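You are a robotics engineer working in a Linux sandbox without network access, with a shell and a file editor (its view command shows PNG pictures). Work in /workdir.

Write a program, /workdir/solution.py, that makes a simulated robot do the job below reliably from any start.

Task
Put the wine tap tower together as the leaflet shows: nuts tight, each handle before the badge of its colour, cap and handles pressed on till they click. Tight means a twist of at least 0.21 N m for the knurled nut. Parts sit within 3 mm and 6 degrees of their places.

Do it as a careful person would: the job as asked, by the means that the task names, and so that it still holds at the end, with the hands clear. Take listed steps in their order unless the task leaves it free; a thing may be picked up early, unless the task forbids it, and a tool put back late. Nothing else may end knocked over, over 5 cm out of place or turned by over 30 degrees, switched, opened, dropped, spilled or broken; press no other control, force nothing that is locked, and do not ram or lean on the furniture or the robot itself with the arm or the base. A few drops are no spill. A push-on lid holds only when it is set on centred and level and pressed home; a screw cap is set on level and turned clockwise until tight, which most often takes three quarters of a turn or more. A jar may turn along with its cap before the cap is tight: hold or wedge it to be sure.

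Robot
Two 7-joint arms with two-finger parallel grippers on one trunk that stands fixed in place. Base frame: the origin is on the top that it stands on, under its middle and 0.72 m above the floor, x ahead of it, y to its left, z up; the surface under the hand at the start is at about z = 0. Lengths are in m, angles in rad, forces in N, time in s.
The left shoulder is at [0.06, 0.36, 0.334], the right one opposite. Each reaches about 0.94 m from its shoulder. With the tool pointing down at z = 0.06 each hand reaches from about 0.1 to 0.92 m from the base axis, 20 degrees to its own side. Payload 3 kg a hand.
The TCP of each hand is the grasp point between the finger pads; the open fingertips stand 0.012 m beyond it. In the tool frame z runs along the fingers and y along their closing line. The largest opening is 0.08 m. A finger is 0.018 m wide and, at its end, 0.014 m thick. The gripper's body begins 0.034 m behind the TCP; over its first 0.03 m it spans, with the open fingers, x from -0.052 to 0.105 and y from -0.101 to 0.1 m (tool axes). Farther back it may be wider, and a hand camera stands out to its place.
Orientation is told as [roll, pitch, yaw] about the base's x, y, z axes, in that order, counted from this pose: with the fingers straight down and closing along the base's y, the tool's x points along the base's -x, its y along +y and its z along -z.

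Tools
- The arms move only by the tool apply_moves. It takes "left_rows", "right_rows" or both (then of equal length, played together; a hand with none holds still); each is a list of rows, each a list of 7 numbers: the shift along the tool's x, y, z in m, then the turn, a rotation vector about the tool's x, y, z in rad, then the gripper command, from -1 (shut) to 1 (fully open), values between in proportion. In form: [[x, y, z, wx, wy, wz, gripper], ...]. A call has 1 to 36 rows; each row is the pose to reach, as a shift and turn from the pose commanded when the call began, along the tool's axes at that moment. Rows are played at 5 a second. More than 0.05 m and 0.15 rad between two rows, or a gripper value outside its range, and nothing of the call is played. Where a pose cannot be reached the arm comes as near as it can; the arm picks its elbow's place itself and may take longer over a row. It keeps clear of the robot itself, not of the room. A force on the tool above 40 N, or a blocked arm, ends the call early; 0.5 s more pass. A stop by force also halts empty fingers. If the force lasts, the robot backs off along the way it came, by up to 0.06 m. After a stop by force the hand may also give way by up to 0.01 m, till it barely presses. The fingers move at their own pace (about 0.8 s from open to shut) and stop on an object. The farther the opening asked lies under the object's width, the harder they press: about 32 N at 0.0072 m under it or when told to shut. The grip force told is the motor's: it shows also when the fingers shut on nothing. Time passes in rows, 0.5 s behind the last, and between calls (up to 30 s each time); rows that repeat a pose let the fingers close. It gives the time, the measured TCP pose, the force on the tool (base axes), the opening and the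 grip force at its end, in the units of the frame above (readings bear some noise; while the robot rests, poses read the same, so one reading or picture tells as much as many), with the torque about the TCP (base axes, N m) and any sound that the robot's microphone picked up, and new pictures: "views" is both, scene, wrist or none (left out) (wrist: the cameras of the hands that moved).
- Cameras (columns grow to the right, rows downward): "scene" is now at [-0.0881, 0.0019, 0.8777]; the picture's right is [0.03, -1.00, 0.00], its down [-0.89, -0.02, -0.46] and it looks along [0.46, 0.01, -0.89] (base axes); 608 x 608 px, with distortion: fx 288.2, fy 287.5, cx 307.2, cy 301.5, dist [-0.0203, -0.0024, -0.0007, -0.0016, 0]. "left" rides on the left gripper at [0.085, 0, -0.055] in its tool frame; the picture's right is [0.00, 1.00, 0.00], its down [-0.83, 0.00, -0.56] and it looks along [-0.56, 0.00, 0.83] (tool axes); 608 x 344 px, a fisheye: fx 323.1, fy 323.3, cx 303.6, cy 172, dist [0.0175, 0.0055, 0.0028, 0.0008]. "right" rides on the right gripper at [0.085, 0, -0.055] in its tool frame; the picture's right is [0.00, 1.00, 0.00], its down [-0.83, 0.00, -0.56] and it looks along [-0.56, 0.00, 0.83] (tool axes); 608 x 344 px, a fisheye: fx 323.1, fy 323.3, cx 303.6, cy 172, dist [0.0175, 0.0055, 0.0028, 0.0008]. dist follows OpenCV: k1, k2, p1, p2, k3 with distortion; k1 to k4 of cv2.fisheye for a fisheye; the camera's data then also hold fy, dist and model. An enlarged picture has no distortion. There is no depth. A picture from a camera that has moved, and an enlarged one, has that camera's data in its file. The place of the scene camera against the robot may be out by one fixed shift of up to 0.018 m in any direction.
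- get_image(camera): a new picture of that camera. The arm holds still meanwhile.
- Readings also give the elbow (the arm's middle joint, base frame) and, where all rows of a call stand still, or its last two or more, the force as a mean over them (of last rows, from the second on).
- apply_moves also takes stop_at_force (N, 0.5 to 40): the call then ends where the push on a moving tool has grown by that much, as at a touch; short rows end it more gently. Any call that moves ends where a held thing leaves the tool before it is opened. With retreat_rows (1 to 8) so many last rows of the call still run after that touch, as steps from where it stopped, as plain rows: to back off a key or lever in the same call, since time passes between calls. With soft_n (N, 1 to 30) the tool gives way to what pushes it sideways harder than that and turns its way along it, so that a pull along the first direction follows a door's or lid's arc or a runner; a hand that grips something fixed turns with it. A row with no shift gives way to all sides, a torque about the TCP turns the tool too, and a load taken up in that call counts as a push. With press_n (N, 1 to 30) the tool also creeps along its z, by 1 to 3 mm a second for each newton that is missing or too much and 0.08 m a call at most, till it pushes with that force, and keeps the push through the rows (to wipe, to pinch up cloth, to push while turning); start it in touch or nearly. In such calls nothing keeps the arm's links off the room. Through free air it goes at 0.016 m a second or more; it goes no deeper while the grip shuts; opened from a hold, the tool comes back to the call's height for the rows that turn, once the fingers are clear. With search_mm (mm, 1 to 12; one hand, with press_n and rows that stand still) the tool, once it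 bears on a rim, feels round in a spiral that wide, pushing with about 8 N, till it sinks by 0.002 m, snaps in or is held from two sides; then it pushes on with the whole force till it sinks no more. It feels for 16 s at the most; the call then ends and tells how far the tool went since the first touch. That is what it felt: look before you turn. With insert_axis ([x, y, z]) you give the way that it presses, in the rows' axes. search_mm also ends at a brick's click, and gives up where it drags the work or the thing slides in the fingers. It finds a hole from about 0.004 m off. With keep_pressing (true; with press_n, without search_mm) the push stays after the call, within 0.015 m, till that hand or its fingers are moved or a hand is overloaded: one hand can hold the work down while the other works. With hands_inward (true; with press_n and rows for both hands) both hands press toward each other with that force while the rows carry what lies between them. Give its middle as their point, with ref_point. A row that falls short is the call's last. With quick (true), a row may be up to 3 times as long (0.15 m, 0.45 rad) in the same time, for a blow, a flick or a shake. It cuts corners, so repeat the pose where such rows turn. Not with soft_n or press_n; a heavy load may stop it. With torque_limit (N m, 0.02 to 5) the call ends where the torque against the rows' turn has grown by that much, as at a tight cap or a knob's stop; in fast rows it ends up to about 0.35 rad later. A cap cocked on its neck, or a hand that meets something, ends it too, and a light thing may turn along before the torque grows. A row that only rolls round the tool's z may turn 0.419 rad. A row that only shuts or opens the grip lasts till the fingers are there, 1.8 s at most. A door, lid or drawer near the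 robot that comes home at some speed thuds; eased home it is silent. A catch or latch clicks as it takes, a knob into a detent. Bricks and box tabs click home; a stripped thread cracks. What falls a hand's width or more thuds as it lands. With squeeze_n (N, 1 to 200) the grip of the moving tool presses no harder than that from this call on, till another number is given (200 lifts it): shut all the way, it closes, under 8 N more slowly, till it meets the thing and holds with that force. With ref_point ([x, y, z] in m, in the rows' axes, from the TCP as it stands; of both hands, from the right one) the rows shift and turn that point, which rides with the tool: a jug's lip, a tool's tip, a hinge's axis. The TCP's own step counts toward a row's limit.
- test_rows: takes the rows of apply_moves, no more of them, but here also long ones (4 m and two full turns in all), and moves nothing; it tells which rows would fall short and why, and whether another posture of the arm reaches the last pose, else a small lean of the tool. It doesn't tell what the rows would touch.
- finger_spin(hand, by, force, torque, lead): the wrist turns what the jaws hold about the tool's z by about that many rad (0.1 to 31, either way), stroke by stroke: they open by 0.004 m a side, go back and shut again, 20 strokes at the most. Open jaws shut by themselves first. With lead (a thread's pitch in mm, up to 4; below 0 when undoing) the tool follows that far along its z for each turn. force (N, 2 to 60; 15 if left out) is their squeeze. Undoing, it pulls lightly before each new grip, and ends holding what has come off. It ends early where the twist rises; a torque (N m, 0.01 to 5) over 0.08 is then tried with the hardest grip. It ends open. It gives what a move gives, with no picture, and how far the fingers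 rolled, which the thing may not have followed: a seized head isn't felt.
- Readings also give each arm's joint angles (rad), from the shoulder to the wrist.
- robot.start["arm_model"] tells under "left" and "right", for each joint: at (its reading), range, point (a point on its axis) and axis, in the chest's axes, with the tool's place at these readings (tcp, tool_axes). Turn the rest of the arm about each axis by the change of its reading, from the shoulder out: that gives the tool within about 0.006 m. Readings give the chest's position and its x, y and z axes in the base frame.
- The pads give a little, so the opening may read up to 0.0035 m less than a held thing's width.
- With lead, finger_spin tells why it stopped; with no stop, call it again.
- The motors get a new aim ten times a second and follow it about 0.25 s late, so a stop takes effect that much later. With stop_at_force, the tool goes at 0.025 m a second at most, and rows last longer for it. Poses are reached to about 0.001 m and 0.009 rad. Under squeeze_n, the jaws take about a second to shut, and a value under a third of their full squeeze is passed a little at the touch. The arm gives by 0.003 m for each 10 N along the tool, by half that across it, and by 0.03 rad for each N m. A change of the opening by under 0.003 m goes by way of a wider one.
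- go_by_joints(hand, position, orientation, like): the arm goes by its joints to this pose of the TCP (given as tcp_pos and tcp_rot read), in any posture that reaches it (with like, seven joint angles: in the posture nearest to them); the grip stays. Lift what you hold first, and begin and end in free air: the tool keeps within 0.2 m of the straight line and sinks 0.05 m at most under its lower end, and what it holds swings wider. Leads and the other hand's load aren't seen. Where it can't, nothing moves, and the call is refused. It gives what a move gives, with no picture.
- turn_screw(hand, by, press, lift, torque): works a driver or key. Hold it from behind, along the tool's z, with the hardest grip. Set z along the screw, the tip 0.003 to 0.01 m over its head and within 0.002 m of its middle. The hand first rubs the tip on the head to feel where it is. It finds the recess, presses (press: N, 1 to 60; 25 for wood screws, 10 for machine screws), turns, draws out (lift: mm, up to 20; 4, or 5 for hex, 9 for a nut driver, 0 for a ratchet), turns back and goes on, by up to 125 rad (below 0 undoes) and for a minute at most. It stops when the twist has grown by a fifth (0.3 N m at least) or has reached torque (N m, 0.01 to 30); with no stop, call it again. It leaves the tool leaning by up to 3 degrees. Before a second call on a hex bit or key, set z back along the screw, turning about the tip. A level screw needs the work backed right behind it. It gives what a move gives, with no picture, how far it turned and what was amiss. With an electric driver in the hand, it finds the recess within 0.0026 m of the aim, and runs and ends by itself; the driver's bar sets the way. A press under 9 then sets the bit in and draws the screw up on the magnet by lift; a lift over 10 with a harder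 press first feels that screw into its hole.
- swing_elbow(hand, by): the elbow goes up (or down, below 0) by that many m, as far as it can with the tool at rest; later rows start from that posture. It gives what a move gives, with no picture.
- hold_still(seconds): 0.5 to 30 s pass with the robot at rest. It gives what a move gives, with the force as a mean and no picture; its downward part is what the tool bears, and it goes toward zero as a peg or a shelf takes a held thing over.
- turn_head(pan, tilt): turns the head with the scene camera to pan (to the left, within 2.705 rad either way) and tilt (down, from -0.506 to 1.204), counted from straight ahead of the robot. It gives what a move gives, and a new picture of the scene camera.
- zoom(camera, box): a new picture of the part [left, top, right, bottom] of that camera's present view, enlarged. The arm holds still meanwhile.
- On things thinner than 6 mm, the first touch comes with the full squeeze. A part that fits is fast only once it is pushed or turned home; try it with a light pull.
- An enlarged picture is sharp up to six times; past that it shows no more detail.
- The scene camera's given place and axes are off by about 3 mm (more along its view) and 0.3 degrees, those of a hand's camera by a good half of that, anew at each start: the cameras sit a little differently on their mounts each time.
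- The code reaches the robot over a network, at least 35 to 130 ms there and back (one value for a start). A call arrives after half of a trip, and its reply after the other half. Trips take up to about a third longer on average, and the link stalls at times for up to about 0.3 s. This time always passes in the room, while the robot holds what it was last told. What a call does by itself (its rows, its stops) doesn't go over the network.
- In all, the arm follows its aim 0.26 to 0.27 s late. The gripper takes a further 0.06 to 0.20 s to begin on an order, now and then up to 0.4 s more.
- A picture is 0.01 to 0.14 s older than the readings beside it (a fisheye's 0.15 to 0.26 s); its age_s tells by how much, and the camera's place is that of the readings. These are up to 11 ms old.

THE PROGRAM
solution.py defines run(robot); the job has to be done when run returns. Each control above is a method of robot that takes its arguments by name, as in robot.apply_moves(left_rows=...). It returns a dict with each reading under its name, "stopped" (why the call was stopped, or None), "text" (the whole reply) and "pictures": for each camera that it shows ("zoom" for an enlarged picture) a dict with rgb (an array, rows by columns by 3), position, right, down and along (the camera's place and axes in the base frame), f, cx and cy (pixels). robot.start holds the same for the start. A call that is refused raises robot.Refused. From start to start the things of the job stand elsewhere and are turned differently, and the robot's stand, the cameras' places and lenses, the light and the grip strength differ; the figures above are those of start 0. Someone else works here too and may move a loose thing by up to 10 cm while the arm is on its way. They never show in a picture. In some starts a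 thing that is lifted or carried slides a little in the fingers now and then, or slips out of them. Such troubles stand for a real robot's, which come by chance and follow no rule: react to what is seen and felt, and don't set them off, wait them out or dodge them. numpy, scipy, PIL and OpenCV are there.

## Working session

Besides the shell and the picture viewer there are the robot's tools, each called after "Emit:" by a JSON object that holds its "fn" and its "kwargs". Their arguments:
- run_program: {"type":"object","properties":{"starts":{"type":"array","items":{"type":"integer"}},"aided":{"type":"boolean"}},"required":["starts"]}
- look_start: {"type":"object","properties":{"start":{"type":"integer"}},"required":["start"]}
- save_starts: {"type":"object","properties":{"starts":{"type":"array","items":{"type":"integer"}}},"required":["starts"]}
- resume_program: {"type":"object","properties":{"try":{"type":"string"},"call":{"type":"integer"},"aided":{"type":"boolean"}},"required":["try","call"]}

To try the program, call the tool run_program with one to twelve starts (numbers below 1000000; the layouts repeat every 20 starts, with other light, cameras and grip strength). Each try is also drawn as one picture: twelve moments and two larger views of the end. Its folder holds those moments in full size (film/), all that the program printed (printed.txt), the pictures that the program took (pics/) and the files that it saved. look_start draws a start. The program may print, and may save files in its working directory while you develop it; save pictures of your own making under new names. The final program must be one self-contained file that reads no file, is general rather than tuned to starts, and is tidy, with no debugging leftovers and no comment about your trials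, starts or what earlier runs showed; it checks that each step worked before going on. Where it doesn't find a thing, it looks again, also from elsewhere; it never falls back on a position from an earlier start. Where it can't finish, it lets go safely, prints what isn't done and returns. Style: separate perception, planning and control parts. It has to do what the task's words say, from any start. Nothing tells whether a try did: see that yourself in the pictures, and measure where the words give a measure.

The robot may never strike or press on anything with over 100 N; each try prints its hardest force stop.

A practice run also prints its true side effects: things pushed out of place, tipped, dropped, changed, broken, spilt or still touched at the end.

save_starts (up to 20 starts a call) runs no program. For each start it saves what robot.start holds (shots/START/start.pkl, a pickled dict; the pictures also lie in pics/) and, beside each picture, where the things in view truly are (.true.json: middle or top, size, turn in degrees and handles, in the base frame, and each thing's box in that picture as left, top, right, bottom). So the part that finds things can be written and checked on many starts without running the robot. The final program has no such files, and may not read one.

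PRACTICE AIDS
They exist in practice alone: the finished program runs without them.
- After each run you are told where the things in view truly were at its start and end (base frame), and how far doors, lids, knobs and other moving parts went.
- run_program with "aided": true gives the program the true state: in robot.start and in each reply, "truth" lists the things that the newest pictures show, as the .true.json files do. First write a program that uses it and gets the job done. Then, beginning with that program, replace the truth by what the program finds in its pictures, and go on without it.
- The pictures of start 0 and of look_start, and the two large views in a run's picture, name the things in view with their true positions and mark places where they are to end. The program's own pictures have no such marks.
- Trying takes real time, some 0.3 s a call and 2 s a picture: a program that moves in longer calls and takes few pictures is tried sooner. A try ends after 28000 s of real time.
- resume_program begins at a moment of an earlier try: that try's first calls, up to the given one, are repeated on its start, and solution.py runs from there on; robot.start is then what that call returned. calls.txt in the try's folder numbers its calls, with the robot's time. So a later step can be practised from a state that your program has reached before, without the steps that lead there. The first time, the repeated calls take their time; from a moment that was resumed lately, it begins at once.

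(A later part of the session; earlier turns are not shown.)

```bash
cd /workdir; sed -n 370,700p src/d_plan.py
```

```text
            if above and self.free(way[-1], above, 0.006):
                return self.shortened(way)
            for pose in way[-1].pose + steps:
                if (key := (pose + 1e-6).round(4).tobytes()) not in tried:
                    tried.add(key)
                    stance = self.reach.stance_like(pose, way[-1])
                    if stance and self.free(way[-1], stance, 0.003):
                        (_, room), = self.rooms(stance.joints[None])
                        heapq.heappush(queue, (-level_gap(pose, end.pose) - 0.5 * pose[2] - 2 * room, len(tried), way + [stance]))
        return None

    def shortened(self, way):
        if len(way) < 3:
            return way
        farthest = next(index for index in range(len(way) - 1, 0, -1) if self.free(way[0], way[index], 0.003))
        return way[:1] + self.shortened(way[farthest:])

    def route(self, start, goal):
        """The stances that lead from start (left out) to goal, or None."""
        self.ends = list(self.rooms(np.array([start.joints, goal.joints])))
        if self.ends[1][1] <= 0 or goal in self.barred:
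            return None
        if way := self.over(start, goal):
            return way
        into = self.wriggle(goal)
        out = into and self.wriggle(start)
        way = out and len(out + into) > 2 and self.over(out[-1], into[-1])
        return out[1:] + way + into[-2::-1] if way else None


@dataclass
class Seat:
    """Where a part belongs: the place of its foot, the middle of the rim or tip that it meets first, and how deep it is hidden."""
    kind: Kind
    foot: np.ndarray
    mouth: np.ndarray
    sunk: float = 0.0

    @property
    def body(self):
        return Body(self.kind, self.foot, sunk=self.sunk)

    @staticmethod
    def skew(_kind):
        """How far from square to the fingers' closing line a part may lie when it is taken for this goal."""
        return 0.16

    def cost(self, grasp):
        """How ill a grasp suits this goal."""
        lean = upright_pitch(grasp.load)
        if abs(lean) > (1.25 if self.kind.long else 0.75) or grasp.station < min(0.03, self.kind.grips[0]):
            return math.inf
        return abs(lean - 0.15) + 4 * grasp.skew + level_gap(grasp.part.middle, self.foot)

    def way_in(self, load, yaw):
        """Poses of the hand with its load well over the mouth, close over it, just past it, and home."""
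        pose = np.array([0, 0, 0, yaw, upright_pitch(load)])
        feet = self.mouth + 0.028 * UP, self.mouth + 0.005 * UP, self.mouth - (self.kind.bore + 0.003) * UP, self.foot
        return [shifted(pose, foot - tool_axes(pose) @ load.foot) for foot in feet]

    def choices(self, load, yaw):
        yield self.way_in(load, yaw), 0.0, []

    def catches(self, part):
        """Whether the part is so far in, or on, that it stays there when it is let go."""
        return part.foot[2] + self.kind.bore < self.mouth[2] - 0.010

    def holds(self, part):
        return part.foot[2] > self.foot[2] - 0.005 and level_gap(part.foot, self.foot) < 0.01


@dataclass
class Siding:
    """Free places on the table, where a part can be put out of the way, or so that it can be taken up better."""
    places: list

    @staticmethod
    def skew(kind):
        return 0.7 if kind.long else 1.1

    @staticmethod
    def unrest(load, pitch):
        """How far the load is, at this pitch, from the attitude that it is to have: upright, unless it is long and would topple."""
        part = from_hand(load, np.zeros(3), tool_axes([0, 0, 0, 0, pitch])).facing(UP)
        if hand_depth(pitch) > max(0.018, 0.002 - part.lowest):
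            return math.inf
        stands = not load.kind.long or load.kind.clicks and part.tilt < 0.02
        return part.tilt if stands else 0.2 + abs(part.tilt - math.pi / 2)

    def best_pitch(self, load):
        pitches = [np.clip(upright_pitch(load), -0.65, 1.05), *np.linspace(-0.65, 1.05, 18)]
        return min(pitches, key=lambda pitch: self.unrest(load, pitch) + 0.1 * abs(pitch))

    def cost(self, grasp):
        return 2 * self.unrest(grasp.load, self.best_pitch(grasp.load)) + 2 * min(grasp.skew, 1.3 - grasp.skew)

    def choices(self, load, yaw):
        """Ways down, each with its cost and, for a part that will lie, the pose in which it can be taken up again."""
        pose = np.array([0, 0, 0, yaw, self.best_pitch(load)])
        part = from_hand(load, np.zeros(3), tool_axes(pose))
        heading = math.atan2(part.axis[1], part.axis[0])
        for rank, place in enumerate(self.places):
            down = shifted(pose, place - [*part.middle[:2], min(part.lowest, -hand_depth(pose[4]))])
            again = [np.array([*(place + 0.02 * unit(part.axis * [1, 1, 0]) + 0.016 * UP), heading, 0.45])] if part.kind.long and part.tilt > 0.1 else []
            yield [shifted(down, 0.04 * UP), down], 0.25 * rank, again


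def goal_stances(load, opening, goal, reach, obstacles, near):
    """The stances from which the hand can put its load into a seat or siding and let go; the best first, and yaws near that one."""
    options = []
    for yaw in [near, *YAWS]:
        for way, cost, later in goal.choices(load, yaw):
            room = room_at(way + later, opening, obstacles)
            possible = room > SNUG and all(reach.stances([pose], obstacles) for pose in later)
            for stance in reach.stances([way[0], way[-1]], obstacles)[:1] if possible else ():
                options.append((cost + stance.strain + 0.1 * abs(wrapped(yaw - near)) + 0.1 * abs(yaw) + 100 * max(0.0, 0.008 - room), stance))
    return [stance for _, stance in sorted(options, key=lambda option: option[0])]


class Move:
    """What a hand is to do with a part. It comes to the pose from the one above it, with its fingers at the opening."""
    hand, cost = "", 0.0
    part = pose = above = opening = None

    @property
    def way(self):
        return [self.above, self.pose]

    def resembles(self, other):
        change = offset(self.pose, other.pose)
        return self.hand == other.hand and np.linalg.norm(change[:3]) < 0.015 and np.linalg.norm(change[3:] * [1, 2]) < 0.5


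class Grasp(Move):
    """How a hand takes a part: the pads go round it at a station of its axis, but their tips stay above what it rests on."""

    APPROACHES = ("above", "slanting", "before", "behind")

    def __init__(self, part, station, yaw, pitch, cramped, approach):
        """cramped: with the fingers opened less, and not so deep. approach: from where the hand comes."""
        self.part, self.station, self.cramped, self.approach = part, station, cramped, approach
        self.pose = np.array([*part.at(station), yaw, pitch])
        axes = tool_axes(self.pose)
        self.pose[:3] -= 0.002 * axes[:, 2]
        self.pose[2] = max(self.pose[2], part.lowest + 0.001 + hand_depth(pitch)) + 0.0025 * cramped
        level = 0.04 * cross(UP, axes[:, 1])
        self.above = shifted(self.pose, {"above": max(0.036, part.highest + 0.026 - self.pose[2]) * UP, "slanting": -0.04 * axes[:, 2],
                                         "before": 0.005 * UP + level, "behind": 0.005 * UP - level}[approach])
        self.load = to_hand(part.facing(-axes[:, 2]), self.pose[:3], axes)
        self.skew = abs(self.load.axis[1])
        local = (part.skin - self.pose[:3]) @ axes
        x, y, z = local.T
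        self.width = 2 * np.abs(y[(np.abs(x) < 0.0095) & (z < 0.012)]).max(initial=0)
        self.opening = self.width + (0.005 if cramped else part.kind.play)
        holds = 0.006 < self.width < 0.045 if station > 0 else 0.066 < self.width < 0.07 and self.load.axis[2] > 0.3
        self.fits = holds and point_room(local, 0.08, None) > 0.0025

    def adapted(self, part):
        """The same grasp for the part as it is now known to lie."""
        swing = math.atan2(*part.axis[1::-1]) - math.atan2(*self.part.axis[1::-1]) if abs(part.axis[2]) < 0.8 else 0.0
        return Grasp(part, self.station, wrapped(self.pose[3] + swing), self.pose[4], self.cramped, self.approach)


def grasps(part, goal, obstacles, thorough):
    """The ways in which a hand has room to take the part for that goal; if the search is thorough, also cramped ones."""
    obstacles = cKDTree(obstacles.data[obstacles.query_ball_point(part.middle, 0.26)])
    yaws, pitches, stations = YAWS, np.arange(-4, 9) / 10, part.kind.grips[:1]
    if part.tilt > 0.1 or thorough:
        yaws = wrapped(math.atan2(part.axis[1], part.axis[0]) + np.linspace(0, 2 * math.pi, 64 if thorough else 48, endpoint=False))
        pitches, stations = np.arange(-0.9, 1.46, 0.05) if thorough else np.arange(-0.45, 0.9, 0.1), part.kind.grips
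        pitches = [pitch for pitch in pitches if hand_depth(pitch) < max(0.019, part.highest - part.lowest - 0.005)]
    itself = cKDTree(part.skin)
    for station, yaw, pitch, cramped in grid(stations, yaws, pitches, range(1 + thorough)):
        if abs(cross(part.axis, [math.cos(yaw), math.sin(yaw), 0])[2]) > goal.skew(part.kind):
            continue
        for approach in Grasp.APPROACHES[:1 if part.sunk else 4 if thorough else 2]:
            grasp = Grasp(part, station, yaw, pitch, cramped, approach)
            if not grasp.fits or room_at([grasp.pose], grasp.opening, obstacles) < SNUG or (cost := goal.cost(grasp)) == math.inf:
                break
            way = [grasp.pose, *between(grasp.pose, grasp.above, 0.012)]
            room = room_at(way, grasp.opening, obstacles)
            if room > SNUG and (approach == "above" or room_at(way[2:], grasp.opening, obstacles, grasp.load) > 0
                                and room_at(way, grasp.opening, itself) > 0):
                grasp.cost = (cost + 0.3 * abs(pitch) + 0.15 * abs(yaw) + 0.7 * cramped + 250 * max(0.0, 0.004 - room)
                              + 40 * max(0.0, 0.010 - room))
                yield grasp
                if not thorough:
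                    break


class Drag(Move):
    """How a fingertip is set on a part, to draw it out of a place where no hand can take it."""

    def __init__(self, part, top, shift, yaw, pitch, side):
        """side: how far the fingertip is from the tool's point, along the closing line."""
        self.part, self.opening = part, max(0.0, 2 * abs(side) - 0.014)
        self.pose = np.array([*(top - tool_axes([0, 0, 0, yaw, pitch]) @ [-0.009 * np.sign(pitch), side, 0.012]), yaw, pitch])
        self.above, self.end = shifted(self.pose, 0.005 * UP), shifted(self.pose, shift)

    @property
    def way(self):
        return [self.above, self.pose, self.end]


def ways_out(part, obstacles):
    """Shifts that bring the part more into the open, each with its gain; the best few. Nothing blocks them, and it doesn't roll."""
    points, outline = obstacles.data, part.skin[::3] * [1, 1, 0]
    level, tall = (cKDTree(points[(points[:, 2] > part.lowest + low) & (points[:, 2] < part.lowest + high)] * [1, 1, 0])
                   for low, high in ((0.001, 0.035), (0.035, 0.25)))

    def openness(shift):
        place = part.middle * [1, 1, 0] + shift
        return (min(np.mean(tall.query(place, k=400)[0]), 0.16) + min(level.query(outline + shift)[0].min(), 0.02)
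                - 2 * max(0.0, abs(place[1]) + 0.12 - BENCH_SIDE) - 0.1 * np.linalg.norm(shift))

    least = min(0.002, level.query(outline)[0].min() - 0.001)
    tracks = [list(takewhile(lambda shift: level.query(outline + shift)[0].min() > least, np.arange(1, 21)[:, None] * 0.005 * heading))
              for heading in headings(24, math.pi / 2) if abs(cross(part.axis, heading)[2]) < 0.6]
    tracks = [[(openness(shift) - openness(0 * UP), shift) for shift in track] for track in tracks if track]
    found = {way[0]: way for count in (5, 10, 20)
             for way in heapq.nlargest(6, (max(track[:count], key=itemgetter(0)) for track in tracks), key=itemgetter(0))}
    return [found[gain] for gain in sorted(found, reverse=True) if gain > 0.005]


def drags(part, obstacles, thorough):
    """The ways in which a hand has room to draw the part into the open. Tall or leaning parts would only be tipped over."""
    near, points = cKDTree(obstacles.data[obstacles.query_ball_point(part.middle, 0.34)]), part.skin
    ways = ways_out(part, obstacles) if part.highest - part.lowest < 0.036 else []
    step = 0.5 if thorough else 1.0
    for station in part.kind.grips if ways else ():
        top = np.array([*part.at(station)[:2], points[np.linalg.norm((points - part.at(station))[:, :2], axis=1) < 0.009, 2].max()])
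        for yaw, pitch, side in grid(span(math.pi, step * math.pi / 20)[1:], np.arange(-0.7, 1.15, step * 0.1), span(0.047, step * 0.0235)):
            start = Drag(part, top, 0 * UP, yaw, pitch, side)
            room = room_at([start.pose], start.opening, near)
            for gain, shift in ways if room > 0.002 and room_at([start.above], start.opening, near) > SNUG else ():
                drag = Drag(part, top, shift, yaw, pitch, side)
                least = min(room, room_at(between(drag.pose, drag.end, 0.015), drag.opening, near))
                drag.cost = 0.3 * abs(pitch) + 0.15 * abs(yaw) + 5 * abs(side) - 25 * gain + 200 * max(0.0, 0.006 - least)
                if least > 0.002:
                    yield drag
                    break


def easiest_first(moves, world, arms, failures):
    """The moves for each hand that can reach them, with its stance. An arm's strain is only worked out where it may matter."""
    obstacles = {hand: world.obstacles(hand) for hand in arms}
    queue = []
    for move, (hand, arm) in product(moves, arms.items()):
        option = copy(move)
        option.hand = hand
        option.cost += (2 * level_gap(move.part.middle, arm.reach.shoulder) + 4 * max(0.0, SURE - move.part.score)
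                        + 2 * sum(map(option.resembles, failures)))
        heapq.heappush(queue, (option.cost, len(queue), option, None))
    rejected = []
    while queue and len(rejected) < 30:
        cost, index, option, stance = heapq.heappop(queue)
        arm = arms[option.hand]
        if stance is None:
            for stance in arm.reach.stances(option.way, obstacles[option.hand])[:1]:
                heapq.heappush(queue, (cost + stance.strain, index, option, stance))
        elif sum(map(option.resembles, rejected)) < 3:
            if Router(arm.reach, option.opening, obstacles[option.hand]).route(arm.stance, stance):
                yield option, stance
            rejected.append(option)


def choose_grasp(parts, goal, world, arms, failures, thorough=False):
    """The best grasp with which to bring one of the parts to the goal, or None. failures: moves that did not work."""
    options = [grasp for part in parts for grasp in grasps(part, goal, world.obstacles(without=part), thorough)]
    for grasp, stance in easiest_first(options, world, arms, failures):
        reach, others = arms[grasp.hand].reach, world.obstacles(grasp.hand, without=grasp.part)
        router = Router(reach, grasp.width, others, grasp.load)
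        if any(router.route(stance, end) for end in goal_stances(grasp.load, grasp.opening, goal, reach, others, grasp.pose[3])[:2]):
            return grasp
    return None


def choose_drag(part, world, arms, failures, thorough=False):
    for drag, stance in easiest_first(drags(part, world.obstacles(without=part), thorough), world, arms, failures):
        reach = arms[drag.hand].reach
        lifted = reach.stance_like(drag.end + drag.above - drag.pose, stance)
        if lifted and Router(reach, drag.opening, world.obstacles(drag.hand, without=part)).route(lifted, reach.rest):
            return drag
    return None


def clearing_move(part, world, arms, failures, skip):
    """A grasp or drag that gets the part out of where it lies or, failing that, a neighbour out of its way; or None.

    skip: how many of these remedies are put last, since they have not helped.
    """
    siding = Siding(world.free_places(part.middle))
    neighbours = [other for other in world.loose if other is not part and level_gap(other.middle, part.middle) < 0.13]
    neighbours.sort(key=lambda other: level_gap(other.middle, part.middle) - other.tip[2])
    choices = [partial(choose_grasp, [part], siding), partial(choose_grasp, [part], siding, thorough=True), partial(choose_drag, part),
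               partial(choose_drag, part, thorough=True), *(partial(choose_grasp, [other], siding) for other in neighbours)]
    skip %= len(choices)
    return next(filter(None, (choice(world, arms, failures) for choice in choices[skip:] + choices[:skip])), None)


def stroke_range(place, opening, reach, obstacles):
    """The yaw from which the upright hand is free to turn clockwise farthest there, and how far."""
    roll = reach.unswung(np.array([*place, 0.0, 0.0])).joints[6]
    sweeps, run = [], []
    for angle in np.arange(reach.limits[6, 0] + 0.3, reach.limits[6, 1] - 0.3, 0.1)[::int(reach.mirror)]:
        yaw = wrapped(reach.mirror * (roll - angle))
        free = room_at([np.array([*place, yaw, 0.0])], opening, obstacles) > 0.004
        run = [*run[-29:], yaw] if free else []
        if len(run) > 5:
            sweeps.append((len(run), -abs(run[len(run) // 2]), run[0]))
    if not sweeps:
        raise Trouble("there is no room to turn the nut")
    length, _, first = max(sweeps)
    return first, 0.1 * (length - 1)


def vantages(target, obstacles, mount):
    """Poses from which the hand's camera looks down on the target."""
    for distance, height in ((0.07, 0.41), (0.13, 0.41), (0.2, 0.38)):
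        for heading in headings(8, math.pi / 2)[[2, 6, 0, 4, 1, 7, 3, 5]]:
            eye = target * [1, 1, 0] + distance * heading + height * UP
            pose = np.array([0, 0, 0, 0, 0.47 + math.atan2(eye[0] - target[0], height)])
            pose[:3] = eye - tool_axes(pose) @ mount
            sight = np.linspace(eye, target + 0.25 * (eye - target), 30)
            if room_at([pose], 0.08, obstacles) > 0.02 and obstacles.query(sight)[0].min() > 0.012:
                yield pose
```

```bash
cd /workdir; cat src/e_ctrl.py; cat dev/force.py; cat dev/lg2.sh
```

```text
# ======================================================================================
# Control
# ======================================================================================

class Dropped(Exception):
    """A part has left the fingers."""

    def __init__(self, part):
        super().__init__(f"the {part.kind.name} slipped out of the fingers")
        self.part = part


class Link:
    """Calls the robot, and keeps its latest readings and what it has heard."""

    def __init__(self, robot):
        self.robot, self.readings, self.sounds = robot, dict(robot.start), []

    def call(self, name, **arguments):
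        try:
            reply = getattr(self.robot, name)(**arguments)
        except self.robot.Refused as refusal:
            raise Trouble(f"{name} was refused: {refusal}") from refusal
        self.readings.update(reply)
        self.sounds += [line for line in reply.get("text", "").splitlines() if line.startswith("heard")]
        return reply


class Arm:
    """One arm with its gripper. load is the part that it holds, in the tool's axes."""

    SHUT, EMPTY = 0.0, 0.004                    # the opening that is asked to hold a part, and the one below which none is held
    DOWNWARD = np.diag([-1.0, 1.0, -1.0])       # the tool's axes from which the robot counts its turns

    def __init__(self, link, name):
        self.link, self.name = link, name
        start = link.robot.start
        self.reach = Reach(start["arm_model"][name], np.array(start["chest position"]))
        self.opening, self.load = self.width, None

    def reading(self, what):
        return self.link.readings[f"{self.name}_{what}"]

    @property
    def position(self):
        return np.array(self.reading("tcp_pos"))

    @property
    def axes(self):
        return Rotation.from_euler("xyz", self.reading("tcp_rot")).as_matrix() @ self.DOWNWARD

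    @property
    def pose(self):
        axes = self.axes
        return np.array([*self.position, math.atan2(-axes[0, 1], axes[1, 1]), math.atan2(axes[2, 0], -axes[2, 2])])

    @property
    def stance(self):
        return Stance(self.pose, np.array(self.reading("joint angles")))

    @property
    def width(self):
        return self.reading("width")

    @property
    def carried(self):
        return from_hand(self.load, self.position, self.axes)

    def order(self, name, **arguments):
        """One call that moves this arm. Returns why it was stopped, if it was."""
        stopped = self.link.call(name, **arguments)["stopped"] or ""
        if "left the tool" in stopped:
            self.link.call("hold_still", seconds=1.5)
        if self.load is not None and self.width < self.EMPTY:
            lost, self.load = self.carried, None
            raise Dropped(lost)
        return stopped

    def go_by_joints(self, stance):
        """One leg. The robot would leave the planned way where that bulges too far, so such a leg is done in halves."""
        def to(position, axes, joints):
            angles = Rotation.from_matrix(axes @ self.DOWNWARD).as_euler("xyz")
            return self.order("go_by_joints", hand=self.name, position=position.tolist(), orientation=angles.tolist(), like=joints.tolist())

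        if self.reach.bulge(self.stance.joints, stance.joints) > 0.17:
            halfway = (self.stance.joints + stance.joints) / 2
            (position,), (axes,), _ = self.reach.build(halfway[None])
            if stopped := to(position, axes, halfway):
                return stopped
        return to(stance.pose[:3], tool_axes(stance.pose), stance.joints)

    def travel(self, route):
        """Goes from stance to stance. Returns the one that it could not get to, if any; it then stands in the one before."""
        for stance in route:
            before = self.stance
            try:
                stopped = self.go_by_joints(stance)
            except Trouble:
                return stance
            if "left the tool" in stopped:
                stopped = self.go_by_joints(stance)
            if stopped or np.linalg.norm(self.position - stance.pose[:3]) > 0.01:
                self.go_by_joints(before)
                return stance
        return None

    def rows(self, poses):
        position, axes = self.position, self.axes
        turns = Rotation.from_matrix([axes.T @ tool_axes(pose) for pose in poses]).as_rotvec()
        return [[*((pose[:3] - position) @ axes).tolist(), *vector.tolist(), self.grip_command()] for pose, vector in zip(poses, turns)]

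    def grip_command(self):
        return float(np.clip(self.opening / 0.04 - 1, -1, 1))

    def play(self, rows, **options):
        return self.order("apply_moves", **{f"{self.name}_rows": rows}, views="none", **options)

    def hold(self, count=1, **options):
        return self.play([[0.0] * 6 + [self.grip_command()]] * count, **options)

    def set_fingers(self, opening, **options):
        if opening != self.opening or options:
            self.opening = opening
            self.hold(**options)

    def move(self, goal):
        """Goes a short, straight way through free air."""
        stopped = self.play(self.rows(between(self.pose, goal, 0.012)))
        if np.linalg.norm(self.position - goal[:3]) > 0.012:
            raise Trouble(f"the {self.name} hand did not get through: {stopped or 'it fell short'}")

    def settle(self, pose, tolerance=0.0005):
        """Comes to a nearby pose as exactly as the joints allow."""
        for _ in range(5):
            miss = offset(self.pose, pose)
            if math.hypot(*miss[:2]) < tolerance and abs(miss[2]) < 2 * tolerance and np.abs(miss[3:]).max() < 0.012:
                return
            self.move(pose)

    def feel(self, goals, step=0.003, force=3.0):
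        """Creeps through the poses until the tool meets something. Returns whether it did."""
        poses = [pose for a, b in zip([self.pose, *goals], goals) for pose in between(a, b, step)]
        return any(self.play(self.rows(poses[first:first + 36]), stop_at_force=force) for first in range(0, len(poses), 36))

    def press(self, force, **options):
        self.hold(4, press_n=force, insert_axis=(-UP @ self.axes).tolist(), **options)

    def wipe(self, goal, force):
        """Goes level toward the goal, bearing down with that force."""
        rows = self.rows(between(self.pose, np.array([*goal[:2], *self.pose[2:]]), 0.004))
        self.play(rows, press_n=force, insert_axis=(-UP @ self.axes).tolist(), stop_at_force=force + 10)

    def can_reach(self, goal):
        reply = self.link.call("test_rows", **{f"{self.name}_rows": self.rows(between(self.pose, goal, 0.012))})
        return "would fall short" not in reply["text"]

    def roll(self, angle, step, **options):
        """Turns the upright tool clockwise, following a thread. Returns how far, and whether the twist stopped it."""
        halfway = self.pose[3] - angle / 2
        angles = np.linspace(0, angle, math.ceil(abs(angle) / step) + 1)[1:].tolist()
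        stopped = self.play([[0.0, 0.0, THREAD_LEAD * turned / (2 * math.pi), 0.0, 0.0, turned, self.grip_command()] for turned in angles],
                            **options)
        return angle / 2 + wrapped(halfway - self.pose[3]), "torque" in stopped



# forced drops (practice only)
LIMIT=2600
_F=dict(rng=None,armed=False,stock=[])
def _drop_now(arm,rows=None):
    w=(arm.width+0.008)/0.04-1; rows=rows or [[0.0]*7]
    for r in rows[len(rows)>1:]: r[6]=w
    load,arm.load=arm.load,None; _p('FORCED',load.kind.name,np.round(arm.position,2))
    try: arm.play(rows)
    except Trouble: arm.play([[0.0]*6+[w]])
    arm.load=load; _F['armed']=False; arm.hold(); arm.hold(3)
_travel=Arm.travel
def _travel2(arm,route):
    if arm.load is None or not _F['armed']: return _travel(arm,route)
    rng=_F['rng']; way=[arm.stance]+route
    if rng.random()<0.15: _drop_now(arm)
    w=np.array([1+1.5*np.abs(a.joints-b.joints).max() for a,b in zip(way,way[1:])]); k=rng.choice(len(w),p=w/w.sum())
    u=rng.uniform(0.05,0.95); s=u*u*(3-2*u); L=np.linalg.norm(way[k+1].pose[:3]-way[k].pose[:3]); speed=min(0.24,6*u*(1-u)*L/(w[k]-0.5))
    def at(s):
        q=way[k].joints+(way[k+1].joints-way[k].joints)*s; p,ax,_=(e[0] for e in arm.reach.build(q[None]))
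        return Stance(np.array([*p,math.atan2(-ax[0,1],ax[1,1]),math.atan2(ax[2,0],-ax[2,2])]),q)
    ds=speed*0.2/max(L,0.01); s0=max(0.0,s-2*ds)
    _travel(arm,route[:k]+[at(s0)])
    _drop_now(arm,arm.rows([at(min(1,s0+ds*n)).pose for n in range(1,5)]))
Arm.travel=_travel2
_holds=Seat.holds
Seat.holds=lambda seat,part:_holds(seat,part) or not any(o.kind is part.kind and np.linalg.norm(o.middle-part.middle)<0.004 for o in _F['stock'])
Job.tighten=lambda job,nut:None
def _steps(job):
    if job.tower is None: return {}
def _run_forced(job):
    _F['rng']=rng=np.random.default_rng(int(abs(job.link.robot.start['left_tcp_pos'][0])*1e4)+SALT)
    job.measure_tower(); job.take_stock(); _F['stock']=list(job.world.loose)
    a,b,c=rng.permutation(4)[:3]
    for name,n,need,p in (('cap',None,None,0.6),('lever',a,None,0.7),('washer',a,a,1),('nut',a,a,1),('lever',b,None,0.7),('handle',b,b,1),('lever',c,None,0.3),('washer',c,c,1),(rng.choice(['nut','handle']),c,c,1)):
        if need is not None and need not in job.levers: continue
        _F['armed']=forced=rng.random()<p; t0=job.link.readings['clock']
        try:
            getattr(job,'fit_'+name)(*[int(n)] if n is not None else []); _p('RESULT ok',name,n,'forced' if forced else '',round(job.link.readings['clock']-t0))
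        except Exception as e:
            _p('RESULT FAIL',name,n,'forced' if forced else '',repr(e))
            if not isinstance(e,(Trouble,Hopeless)): print(''.join(l for l in _tb.format_exc().splitlines(True) if '~~' not in l and '^^' not in l and 'in g' not in l and '_time.process' not in l)[-900:])
            for arm in job.arms.values(): job.withdraw(arm)
            _F['stock']=list(job.world.loose)
Job.run=_run_forced
Job.ATTEMPTS=9
#!/bin/bash
bash /workdir/dev/lg.sh $1 $2 $3 ${4:-150} | grep -v -E "^[0-9]+ (survey|missing|mounted|press|> heard|feel False|fallen \[[^]]*\] [0-9]+s \[.+\])" | sed -E 's/ \| err \[[^]]*\]//; s/ +/ /g; s/ cr 0.0//; s/ above//'
```

```bash
cd /workdir; cat dev/hook.py; grep -n "Traceback" -A25 runs/035_start12/printed.txt | head -50; grep -n "IndexError" -B14 runs/035_start12/printed.txt | cut -c1-200 | head -60
```

```text
# ---- dev hook
import time as _time, pickle as _pickle, traceback as _tb
np.set_printoptions(precision=4, suppress=True, linewidth=200)
LIMIT=4000
_S = dict(n=0, link=None, job=None, log=[])
def _p(*a):
    l=_S['link']; print(f"[{_S['n']:4d} {l.readings['clock'] if l else 0:6.1f}]", *a)
def _mm(v): return np.round(np.asarray(v)*1000,1).tolist()
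def _truth(body):
    tr=_S['link'].readings.get('truth') or []
    tr=tr+[t for t in _S.get('seen',[]) if all(level_gap(t['centre'],u['centre'])>0.003 for u in tr)]
    c=[t for t in tr if body.kind.name.split()[-1] in t['name']]
    if not c: return ''
    t=min(c,key=lambda t:np.linalg.norm(np.array(t['centre'])-body.middle))
    return f" | err {_mm(body.middle-t['centre'])} ttilt {t.get('tilt')}"
def _b(body): return 'None' if body is None else f"{body.kind.name} {_mm(body.middle)} tilt {math.degrees(body.tilt):.1f} sc {body.score:.2f}"+_truth(body)
def _draw(v,bodies,tag):
    im=v.rgb.copy()
    for b,col in zip(bodies,[(0,255,255)]*99 if tag.startswith('survey') else [(255,0,0),(0,255,255)]):
        if b is None: continue
        pts,n=v.outline(b)
        for u in v.pixel(pts): cv2.circle(im,tuple(int(round(x*8)) for x in u),8,col,-1,cv2.LINE_AA,3)
    cv2.imwrite(f"d{_S['n']:04d}_{tag}.jpg",im[...,::-1])
def _wrap(owner,name,after=None,before=None):
    f=getattr(owner,name) if not isinstance(owner,dict) else owner[name]
    def g(*a,**k):
        if before: before(*a,**k)
        t=_time.process_time(); r=f(*a,**k)
        if after: after(r,_time.process_time()-t,*a,**k)
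        return r
    if isinstance(owner,dict): owner[name]=g
    else: setattr(owner,name,g)
def _call_after(r,dt,link,name,**k):
    _S['n']+=1;_S['link']=link
    if name=='zoom' and k['camera']!='scene': _S['seen']=(_S.get('seen',[])+(r.get('truth') or []))[-60:]
    if r.get('clock',0)>LIMIT: raise SystemExit
    for l in r.get('text','').splitlines():
        if l.startswith('heard') or 'out of reach' in l or (l.startswith('stopped') and 'by as much' not in l and 'torque grew' not in l and 'it sank' not in l): _p('   >',l[:170])
_wrap(Link,'call',_call_after)
def _save(tag,*a):
    def flat(x):
        if isinstance(x,Body): return ('B',x.kind.name,x.foot,x.axis,x.sunk,x.score)
        if isinstance(x,View):
            arm=_S['job'].active
            return ('V',cv2.imencode('.png',x.rgb)[1],x.focus,x.centre,x.eye,x.axes,arm.position,arm.axes,arm.width)
        if isinstance(x,list): return [flat(y) for y in x]
        return x
    _pickle.dump([flat(x) for x in a]+[_S['link'].readings.get('truth')],open(f"k{_S['n']:04d}_{tag}.pkl",'wb'))
G=globals()
_wrap(G,'calibrate',lambda r,dt,*a:_p('calib',_mm(r[0]),_mm(r[1].foot)))
_wrap(G,'find_again',lambda r,dt,b,v,fl:(_p('  again',_b(r),'moved',r and _mm(r.middle-b.middle)),_draw(v,[b,r],'again'),_save('again',b,v,r)))
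_wrap(G,'find_mounted',lambda r,dt,b,v:(_p('  mounted',_b(r),'d',_mm(r.foot-b.foot)),_draw(v,[b,r],'mounted'),_save('mounted',b,v,r)))
_wrap(G,'find_in_hand',lambda r,dt,b,v,p,ax,bias:(_p('  inhand',_b(r),'d',_mm(r.foot-b.foot)),_draw(v,[b,r],'inhand'),_save('inhand',b,v,r)))
def _fp(r,dt,views,kinds,floor,fallen=False,traces=None):
    if kinds and (fallen or not _S['job'].pictures):
        _S['k']=_S.get('k',0)+1; tag='survey'+'F'*fallen+str(_S['k']); _draw(views[0],r,tag); _save(tag,list(views),list(r),[k.name for k in kinds],None if traces is None else traces.data,_S.get('seen',[]))
        if fallen: _p('   fallen',[k.name for k in kinds],f'{dt:.0f}s',[_b(b) for b in r])
_wrap(G,'find_parts',_fp)
def _sv0(job,circles,*a,**k): _S['old']=list(job.world.loose); _S['seen']=[]; _p('survey',[(_mm(c[:2]),round(float(r),2)) for c,r in circles])
def _sv(r,dt,job,*a,**k):
    for b in job.world.loose:
        if not any(o.kind is b.kind and np.linalg.norm(o.middle-b.middle)<0.003 for o in _S['old']): _p('    +',_b(b))
    _p('    missing',[k.name for k in job.world.missing()],f'{dt:.0f}s')
_wrap(Job,'survey',_sv,_sv0)
_wrap(G,'choose_grasp',lambda r,dt,parts,goal,*a,**k:_p('choose',*k,type(goal).__name__,parts[0].kind.name,r and f'{r.hand} {np.round(r.pose,3)} st {r.station} lean {upright_pitch(r.load):.2f} skew {r.skew:.2f} cr {r.cramped} {r.approach} cost {r.cost:.2f}',f'{dt:.1f}s'))
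_wrap(G,'find_leaflet',lambda r,dt,v:(_p('leaflet',_mm(r[0]),round(math.atan2(-r[1][0,1],r[1][1,1]),2),f'{dt:.0f}s'),_S.update(room=v)))
_wrap(Job,'measure_tower',lambda r,dt,job:_p('tower',[_mm(t.foot) for t in job.tower.taps],_mm(job.tower.column.foot),job.tower.colours))
def _feel(r,dt,arm,goals,**k):
    if r or arm.load is not None and k.get('force',3)<5: _p('  feel',r,'tcp',_mm(arm.position),'foot',arm.load and _mm(arm.carried.foot),'F',arm.reading('contact_force'),'w',arm.width)
_wrap(Arm,'feel',_feel)
_wrap(Arm,'press',lambda r,dt,arm,f,**k:_p('  press',f,k,'foot',arm.load and _mm(arm.carried.foot),'F',arm.reading('contact_force')))
def _roll(r,dt,arm,a,s,torque_limit=None):
    t=torque_limit
    if t is None: return
    _S['turned']=_S.get('turned',0)+r[0]
    if r[1] or s<0.1: _p(f"  roll {r[0]:.2f} {r[1]} lim {t:.2f} total {_S['turned']:.1f} T {arm.reading('wrist_torque')[2]}",[(t['centre'][2],t['yaw']) for t in arm.link.readings.get('truth') or [] if 'nut' in t['name'] and level_gap(t['centre'],arm.position)<0.02])
_wrap(Arm,'roll',_roll)
_wrap(G,'stroke_range',lambda r,dt,*a:(_S.update(turned=0),_p('  strokes',np.round(r,2))))
_wrap(Job,'picture_table',lambda *a:_S.update(seen=[]))
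_wrap(Job,'__init__',lambda r,dt,job,robot:_S.update(job=job,link=job.link))
_rows=Arm.rows
def _rows2(arm,poses): _S['goal']=poses[-1]; _S['np']=len(poses); return _rows(arm,poses)
Arm.rows=_rows2
def _play_before(arm,rows,**k): _S['t0']=arm.link.readings['clock']
def _play_after(r,dt,arm,rows,**k):
    g=_S.pop('goal',None)
    if g is None and _S.get('missed') is not None: _p('     then',_mm(offset(arm.pose,_S['missed'])[:3]))
    _S['missed']=None
    if g is not None and not r:
        m=offset(arm.pose,g); T=arm.link.readings['clock']-_S['t0']
        if np.linalg.norm(m[:3])>0.007 or np.linalg.norm(m[3:])>0.03: _S['missed']=g; _p('   miss',arm.name,_mm(m[:3]),np.round(m[3:],3),'goal',np.round(g,3),f'rows {len(rows)} T {T:.1f}',np.round(arm.reading('joint angles'),2))
_wrap(Arm,'play',_play_after,_play_before)
_wrap(Arm,'can_reach',lambda r,dt,*a:_S.pop('goal',None))
def _gbj(r,dt,arm,st):
    j=np.array(arm.reading('joint angles'))
    if r or np.abs(j-st.joints).max()>0.25: _p('   gbj',arm.name,r,np.round(st.pose,3),np.round(st.joints,2),np.round(j,2))
_wrap(Arm,'go_by_joints',_gbj)
_wrap(Arm,'travel',lambda r,dt,arm,route:r and _p('   barred',arm.name,np.round(r.pose,3),np.round(r.joints,2),'from',np.round(arm.pose,3),np.round(arm.stance.joints,2)))
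def _ra(r,dt,job,arm,stances):
    if not r or dt>5: _p('   reach_any',arm.name,r,len(stances),f'{dt:.1f}s',stances and np.round(stances[0].pose,3))
_wrap(Job,'reach_any',_ra)
_wrap(G,'choose_drag',lambda r,dt,part,*a,**k:_p('drag',*k,part.kind.name,r and f'{r.hand} {np.round(r.pose,3)} op {r.opening:.3f} by {_mm((r.end-r.pose)[:2])} cost {r.cost:.2f}',f'{dt:.1f}s'))
_wrap(Arm,'wipe',lambda r,dt,arm,g,f:_p('  wiped',_mm(offset(arm.pose,g)[:3]),arm.reading('contact_force')))
#FORCE
_run=run
def run(robot):
    try: _run(robot)
    except SystemExit: pass
    except Exception: print(''.join(l for l in _tb.format_exc().splitlines(True) if '~~' not in l and '^^' not in l and 'in g' not in l and '_time.process' not in l)[-1200:])
    _p('END cpu',round(_time.process_time()))
    print('\n'*400,' '*3000)
385-[1051 2408.6] choose Seat lever right [ 0.305  0.336  0.025 -0.983  0.15 ] st 0.038 lean -1.23 skew 0.00 cr 0.0 above cost 4.71 1.2s
386-[1059 2421.9]   again lever [298.9, 344.9, 19.2] tilt 78.6 sc 0.83 | err [0.9, -0.1, -0.8] ttilt 80 moved [-1.7, 2.1, -2.7]
387-  the lever lies otherwise than it seemed to
388-[1065 2430.2] choose Seat lever left [ 0.304  0.337  0.023 -0.982  0.35 ] st 0.038 lean -1.02 skew 0.00 cr 0.0 above cost 5.29 3.2s
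389-[1072 2443.7]   again lever [298.8, 344.6, 19.1] tilt 78.2 sc 0.87 | err [0.8, -0.4, -0.9] ttilt 80 moved [-0.1, -0.3, -0.1]
390-[1073 2447.5]   feel True tcp [304.0, 337.0, 30.6] foot None F [0.7, -0.6, 3.5] w 0.0195
391-  the fingers met something on their way round the lever
392-[1079 2456.2] survey [([298.8, 344.6], 0.08)]
393-[1086 2464.8]    fallen ['lever', 'washer', 'nut'] 21s ['lever [298.6, 345.2, 18.8] tilt 80.8 sc 0.80 | err [-0.4, 0.2, -1.2] ttilt 80']
394-[1086 2464.8]     + lever [298.6, 345.2, 18.8] tilt 80.8 sc 0.80 | err [-0.4, 0.2, -1.2] ttilt 80
395-[1086 2464.8]     missing ['washer', 'nut'] 25s
396-[1086 2464.8] survey [([298.8, 344.6], 0.17)]
397-[1092 2496.1]    fallen ['washer', 'nut'] 146s ['washer [300.1, 409.2, 12.4] tilt 0.0 sc 1.04 | err [0.1, 0.2, 0.4] ttilt 0', 'nut [352.8, 182.4, 44.2] tilt 79.8 sc 0.73 | err [18.8, 0.4, -169.8] 
398-[1092 2496.1]     missing ['washer', 'nut'] 153s
399:[1092 2496.1] RESULT FAIL lever 1 forced IndexError('list index out of range')
400-   getattr(job,'fit_'+name)(*[int(n)] if n is not None else []); _p('RESULT ok',name,n,'forced' if forced else '',round(job.link.readings['clock']-t0))
401-  File "solution.py", line 2270, in fit_lever
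402-    self.levers[number] = self.mount(self.on_tap(LEVER, number))
403-  File "solution.py", line 2195, in mount
404-    seen = self.inspect(seat.body) if self.deliver(seat) else None
405-  File "solution.py", line 2148, in deliver
406-    grasp = choose_grasp([part for part in parts if self.setbacks(part) % 5 < 3], seat, self.world, self.arms, self.failures)
407-  File "solution.py", line 2386, in <lambda>
408-    _wrap(G,'choose_grasp',lambda r,dt,parts,goal,*a,**k:_p('choose',*k,type(goal).__name__,parts[0].kind.name,r and f'{r.hand} {np.round(r.pose,3)} st {r.station} lean {upright_pitch(r.load):.2f}
409:IndexError: list index out of range
```

```bash
cd /workdir; cat src/c_find.py
```

```text
# ======================================================================================
# Perception: finding the things
# ======================================================================================

FIXED = 1e-6        # the doubt of a number that is known
SEEN = 0.62         # the rating from which a part counts as found
SURE = 0.85         # the rating from which there is no doubt about it
FAINT = 0.42        # the rating that will do where something else speaks for its being there


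def find_tower(view):
    """The tower, as a round opening with a row of four taps before it, or None."""
    rims = sweep(view, Body(TAP, TAP_HEIGHT * UP), 0.55)
    best, chosen = 0.0, None
    for column in sweep(view, Body(COLUMN, COLUMN_HEIGHT * UP), 0.5)[:5] if len(rims) >= 4 else ():
        for yaw in span(math.pi / 2, 0.02):
            places = column.foot + grid([-COLUMN_SETBACK], TAP_SPACING * (1.5 - np.arange(4)), [0]) @ turn(yaw * UP).T
            taps = [min(rims, key=lambda rim: level_gap(rim.foot, place)) for place in places]
            merit = column.score + sum(tap.score for tap in taps)
            if merit > best and all(level_gap(tap.foot, place) < 0.009 for tap, place in zip(taps, places)):
                best, chosen = merit, Tower(taps, column, [])
    if chosen is None:
        return None
    badge = grid([BADGE_SETBACK], span(0.028, 0.004), BADGE_HEIGHT - TAP_HEIGHT + span(0.01, 0.002)) @ chosen.axes.T
    shares = np.array([[view.look_up(view.colour(colour), view.pixel(tap.foot + badge)).mean() for colour in COLOURS]
                       for tap in chosen.taps])
    taps, colours = linear_sum_assignment(shares, maximize=True)
    chosen.colours = [COLOURS[colour] for colour in colours]
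    return chosen if np.sort(shares[taps, colours])[1] > 0.2 else None


def true_eye(eye, rough, measured):
    """Where the camera really is that saw the tower in the one place, when it stands in the other."""
    seen, real = (np.array([tap.foot for tap in tower.taps]) for tower in (rough, measured))
    return (real - (seen - eye) * level_gap(real[0], real[-1]) / level_gap(seen[0], seen[-1])).mean(axis=0)


def find_leaflet(view):
    """The middle of the leaflet's lower edge, and its axes: through it, to its left, and up along it."""
    corners = np.array([(0, -0.5, 0), (0, 0.5, 0), (0, 0.5, 1), (0, -0.5, 1)]) * [0, LEAFLET_WIDTH, LEAFLET_LENGTH]
    sides = np.roll(corners, -1, axis=0) - corners
    border, along = np.linspace(corners, corners + sides, 25).reshape(-1, 3), np.tile(unit(sides), (25, 1))

    def best_near(middle, yaw, step, count):
        axes, places = turn(yaw * UP) @ turn([0, LEAFLET_LEAN, 0]), middle + grid(span(count * step, step), span(count * step, step), [0])
        strokes = view.pixel(middle + (border + 1e-3 * along) @ axes.T) - view.pixel(middle + border @ axes.T)
        scores = view.agreement(view.pixel(places[:, None] + border @ axes.T), unit(strokes[:, ::-1] * [1, -1]), 0.6 * step * view.scale(middle))
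        return scores.max(), places[scores.argmax()], yaw, axes

    _, middle, yaw, _ = max((best_near(cell, yaw, 0.006, 12) for cell in grid([0.37, 0.52], span(0.45, 0.15), [0]) for yaw in span(0.45, 0.03)),
                            key=lambda sighting: sighting[0])
    _, middle, _, axes = max((best_near(middle, yaw + more, 0.002, 6) for more in span(0.04, 0.01)), key=lambda sighting: sighting[0])
    return middle, axes


def changes(before, after):
    """The points of the table that look otherwise in the second picture than in the first, which was taken from the same place."""
    near = np.ones((3, 3), np.uint8)
    old, new = (cv2.GaussianBlur(view.tone, (0, 0), 1.3) for view in (before, after))
    change = np.maximum(new - cv2.dilate(old, near), cv2.erode(old, near) - new).max(axis=-1)
    return after.on_level(np.argwhere(cv2.morphologyEx(change, cv2.MORPH_OPEN, near) > 0.15)[:, ::-1], 0.015)


def patches(points):
    """Middle and radius of circles that take in the points with a margin; the fullest first."""
    found = []
    while len(points):
        tree = cKDTree(points)
        near = np.linalg.norm(points - points[tree.query_ball_point(points, 0.03, return_length=True).argmax()], axis=1) < 0.085
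        low, high = points[near].min(axis=0), points[near].max(axis=0)
        found.append(((low + high) / 2, 0.06 + (high - low).max() / 2))
        points = points[~near]
    return found


def attitudes(kind, fallen):
    """The ways in which a part may rest on a tray."""
    upright = Body(kind, TRAY_HEIGHT * UP, sunk=kind.sunk)
    others = [replace(upright, sunk=0.0, axis=axis) for tilt, count in kind.rests if fallen for axis in headings(count, tilt)]
    return [upright] + [body.moved((TRAY_HEIGHT - body.lowest) * UP) for body in others]


def candidates(view, kinds, fallen, least, traces=None):
    found = []
    for kind in kinds:
        found += apart([body for model in attitudes(kind, fallen) for body in sweep(view, model, least, traces)])[:8]
    return sorted(found, key=lambda body: -body.score)


def either_way(body):
    """A nut looks much the same from both ends."""
    return [body, body.tilted(-body.axis)] if body.kind is NUT else [body]


def poses_like(body, fallen):
    """The part as it is thought to rest. A fallen one, and any washer, may just as well lean some other way."""
    if body.kind is WASHER and body.tilt < 0.7:
        return [body.tilted(axis) for axis in (UP.copy(), body.axis, *headings(8, 0.5))]
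    if not fallen:
        return [body]
    if body.kind.long and body.tilt > 0.1:
        across = unit(cross(UP, body.axis))
        return [body.tilted(swung(body.axis, across, angle)) for angle in span(0.45, 0.15)]
    return [body] + [body.tilted(axis) for axis in headings(6, 0.004 / body.kind.shape.radius) @ frame_along(body.axis).T]


def sinking(body, floor):
    """How much too deep the body would be in what it rests on. floor: tells the height of that at a place."""
    return (0.0 if body.kind.long else floor(body.middle)) - body.lowest - 0.002


def fit_resting(starts, views, floor, shifts, step, reaches):
    """The resting part, looked for at these shifts from each start. On its foot or head is taken to be likelier than leaning."""
    def merit(fit):
        return fit.score + (0.015 if fit.kind is WASHER else 0.04) * (abs(fit.axis[2]) > 0.995) - 40 * max(0.0, sinking(fit, floor))

    def above_floor(start):
        return shifts[shifts[:, 2] >= min(shifts[:, 2].max(), sinking(start, floor) - 0.001)]

    starts = [best_shift(start, views, above_floor(start), step) for start in starts]
    fits = [refine(start, views, [0.003] * 3 + [np.interp(abs(start.axis[2]), [0.6, 0.9, 0.99, 1], [0.15, 0.05, 0.05, 0.01])] * 3, reaches=reaches)
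            for start in sorted(starts, key=merit)[-4:]]
    fit = max(fits, key=merit).facing(UP)
    fit.score -= 40 * max(0.0, sinking(fit, floor))
    return fit.tilted(UP * np.sign(fit.axis[2])) if abs(fit.axis[2]) > 0.993 else fit


def locate(body, views, floor, fallen):
    """Height and attitude of a part that the first of the pictures shows."""
    sight = views[0].eye - body.middle
    shifts = grid(span(0.002, 0.001), span(0.002, 0.001), [0])[:, None] + np.arange(-0.012, 0.024, 0.0015)[:, None] * sight / sight[2]
    starts = [pose for end in (either_way(body) if fallen else [body]) for pose in poses_like(end, fallen)]
    fit = fit_resting(starts, views, floor, shifts.reshape(-1, 3), 0.001, (0.002, 0.001, 0.0005))
    return fit.tilted(UP.copy()) if fit.kind is WASHER and fit.tilt < 0.4 else fit


def credible(body, views):
    """The body, rated also by its colour, by how much of it is in sight and, as a washer is plain, by that."""
    shares = [view.coloured(body) for view in views]
    mottled = body.kind is WASHER and min(view.mottle(body) for view in views) > 0.7
    sight = min(1.0, 0.4 + 0.6 * sum(view.in_sight(body) for view in views))
    return replace(body, score=(sight * body.score + 0.1 * np.mean(shares) - 0.35 * mottled) * (max(shares) > 0.4))


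def find_parts(views, kinds, floor, fallen=False, traces=None):
    """The loose parts that two pictures from different places show. On traces, fainter sightings count as well."""
    found = []
    for coloured in (False, True):
        pair = [view.muted() for view in views] if coloured and fallen else views
        for first, second in (pair, pair[::-1]):
            wanted = [kind for kind in kinds if (kind.colour not in GREYS) == coloured]
            for guess in candidates(first, wanted, fallen, 0.45 if traces is None else 0.35, traces):
                if not any(body.score > SURE and same_thing(guess, body) and guess.score < body.score - 0.1 for body in found):
                    found.append(credible(locate(guess, [first, second], floor, fallen), views))
    return apart([body for body in found if body.score > 0.08 + (SEEN if traces is None else FAINT)])


def find_again(body, view, floor):
    """The part in a close picture, if it is still within a few millimetres of where it was; else None."""
    sight, fallen = unit(view.eye - body.middle), body.tilt > 0.1
    view = view.muted() if fallen and body.kind.colour not in GREYS else view
    coarse, fine = (grid(span(reach, step), span(reach, step), [0]) for reach, step in ((0.008, 0.0007), (0.002, 0.0005)))
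    for depth in (0.002, 0.012):
        moved = [best_shift(end.moved(nearer * sight), [view], coarse, 0.0007) for end in either_way(body) for nearer in span(depth, 0.002)]
        moved.sort(key=lambda start: 40 * max(0.0, sinking(start, floor)) - start.score)
        fit = max((fit_resting(poses_like(start, fallen), [view], floor, fine, 0.0005, (0.0008, 0.0005, 0.0003, 0.0003)) for start in moved[:3]),
                  key=lambda fit: fit.score)
        if fit.score > 0.8:
            break
    least = 0.7 if view.coloured(fit) < 0.3 else FAINT if fallen else 0.55
    return fit.facing(body.axis) if fit.score > least else None


def find_mounted(body, view):
    """The part on the tower, in its place or stuck above it."""
    shifts = grid(span(0.0007, 0.0007), span(0.0007, 0.0007), span(0.003, 0.0005))
    starts = [best_shift(body.moved(rise * UP), [view], shifts, 0.0005) for rise in np.arange(0, 0.045, 0.006)]
    if body.kind is LEVER:
        fits = [refine(start, [view], [0.0004, 0.0004, 0.001, 0.03, 0.03, FIXED], pivot=start.foot) for start in starts]
    else:
        fits = [refine(start, [view], [0.0004, 0.0004, 0.002, 0.01, 0.01, FIXED], reaches=(0.0006, 0.0004, 0.0003)) for start in starts]
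    return max(fits, key=lambda fit: fit.score - 3 * abs(fit.foot[2] - body.foot[2]))


def in_place(seen, wanted):
    return np.linalg.norm(seen.foot - wanted.foot) < 0.0022 and seen.tilt < 0.08


def find_in_hand(body, view, position, axes, bias):
    """The held part. It may have slid down or, which is less likely by the bias, have turned between the pads."""
    expected, held = len(view.outline(body)[0]), (position - body.foot) @ body.axis
    level = np.stack([cross(axes[:, 1], UP), axes[:, 1], UP], axis=1)

    def merit(fit):
        evidence = fit.score * min(1.0, len(view.outline(fit)[0]) / (0.85 * expected + 1))
        return (evidence + 0.2 * view.coloured(fit) - 0.4 * view.spill(fit) - 0.15 * math.acos(min(1.0, fit.axis @ body.axis))
                - 5 * np.linalg.norm(fit.at(held) - body.at(held)))

    def best(starts, *spans):
        return max((best_shift(start, [view], grid(*spans) @ level.T, 0.0005) for start in starts), key=merit)

    fine = span(0.0006, 0.0003)
    slid = best((body.moved(-drop * UP) for drop in np.arange(-0.006, 0.025, 0.001)), fine, fine, span(0.0005, 0.00025))
    if slid.score + bias > 0.8:
        return slid
    turned = best((start.moved(np.zeros(3), turn(angle * axes[:, 1]), position) for angle in span(0.6, 0.04) for start in (body, slid)),
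                  span(0.002, 0.0004), fine[::2], span(0.003, 0.0005))
    return turned if merit(turned) > merit(slid) + bias / 3 else slid


def behind_fingers(position, axes, opening):
    """A function that tells which points the fingers hide from an eye."""
    low, high = (corners[:3] for corners in hand_blocks(opening))
    low, high = np.concatenate([low, low * [1, -1, 1]]), np.concatenate([high, high * [1, -1, 1]])
    low, high = np.minimum(low, high) - 0.0006, np.maximum(low, high) + 0.0006

    def screen(eye, points):
        start, rays = (eye - position) @ axes, (points - eye) @ axes + 1e-12
        one, other = (low - start) / rays[:, None], (high - start) / rays[:, None]
        enter, leave = np.minimum(one, other).max(axis=2), np.maximum(one, other).min(axis=2)
        return ((enter < leave) & (enter < 1) & (leave > 0)).any(axis=1)
    return screen


class Cameras:
    """Takes enlarged pictures of places, and keeps the errors of the cameras' mounts."""

    def __init__(self, link, arms):
        self.link, self.arms = link, arms
        self.errors = {name: np.zeros(6) for name in ("scene", *arms)}
        self.lenses = {}
        for name in self.errors:
            self.note(name, link.robot.start["pictures"][name])

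    def carrier(self, name):
        return (self.arms[name].position, self.arms[name].axes) if name in self.arms else (np.zeros(3), np.eye(3))

    def note(self, name, picture):
        position, axes = self.carrier(name)
        self.lenses[name] = (picture, (picture["position"] - position) @ axes,
                             axes.T @ np.stack([picture["right"], picture["down"], picture["along"]], axis=1))

    def shift_head(self, rough, measured):
        """Corrects the place of the head's camera by where it saw the tower."""
        _, eye, axes = self.lenses["scene"]
        self.errors["scene"][:3] = (true_eye(eye, rough, measured) - eye) @ axes

    def turn_head(self, pan, tilt):
        self.note("scene", self.link.call("turn_head", pan=pan, tilt=tilt)["pictures"]["scene"])

    def view(self, name, target, radius, known=()):
        """A picture of what lies within that radius of the target. known: bodies that may hide some of it."""
        picture, mount, mount_axes = self.lenses[name]
        position, axes = self.carrier(name)
        x, y, z = (target - position - axes @ mount) @ axes @ mount_axes
        fisheye, off = picture.get("model") == "fisheye", math.hypot(x, y) + 1e-9
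        stretch = math.atan2(off, z) / off if fisheye else 1 / max(z, 0.05)
        size = np.array(picture["rgb"].shape[1::-1])
        half = int(np.clip(picture["f"] * radius / math.hypot(off, z) * (1 if fisheye else 1.1), 40, size.min() // 2))
        middle = np.clip(np.array([picture["cx"], picture["cy"]]) + picture["f"] * stretch * np.array([x, y]), half, size - half)
        box = [int(edge) for edge in (*(middle - half), *(middle + half))]
        screens = [body.hides for body in known]
        if name in self.arms:
            screens.append(behind_fingers(position, axes, self.arms[name].width))
        return View(self.link.call("zoom", camera=name, box=box)["pictures"]["zoom"], self.errors[name], screens)
```

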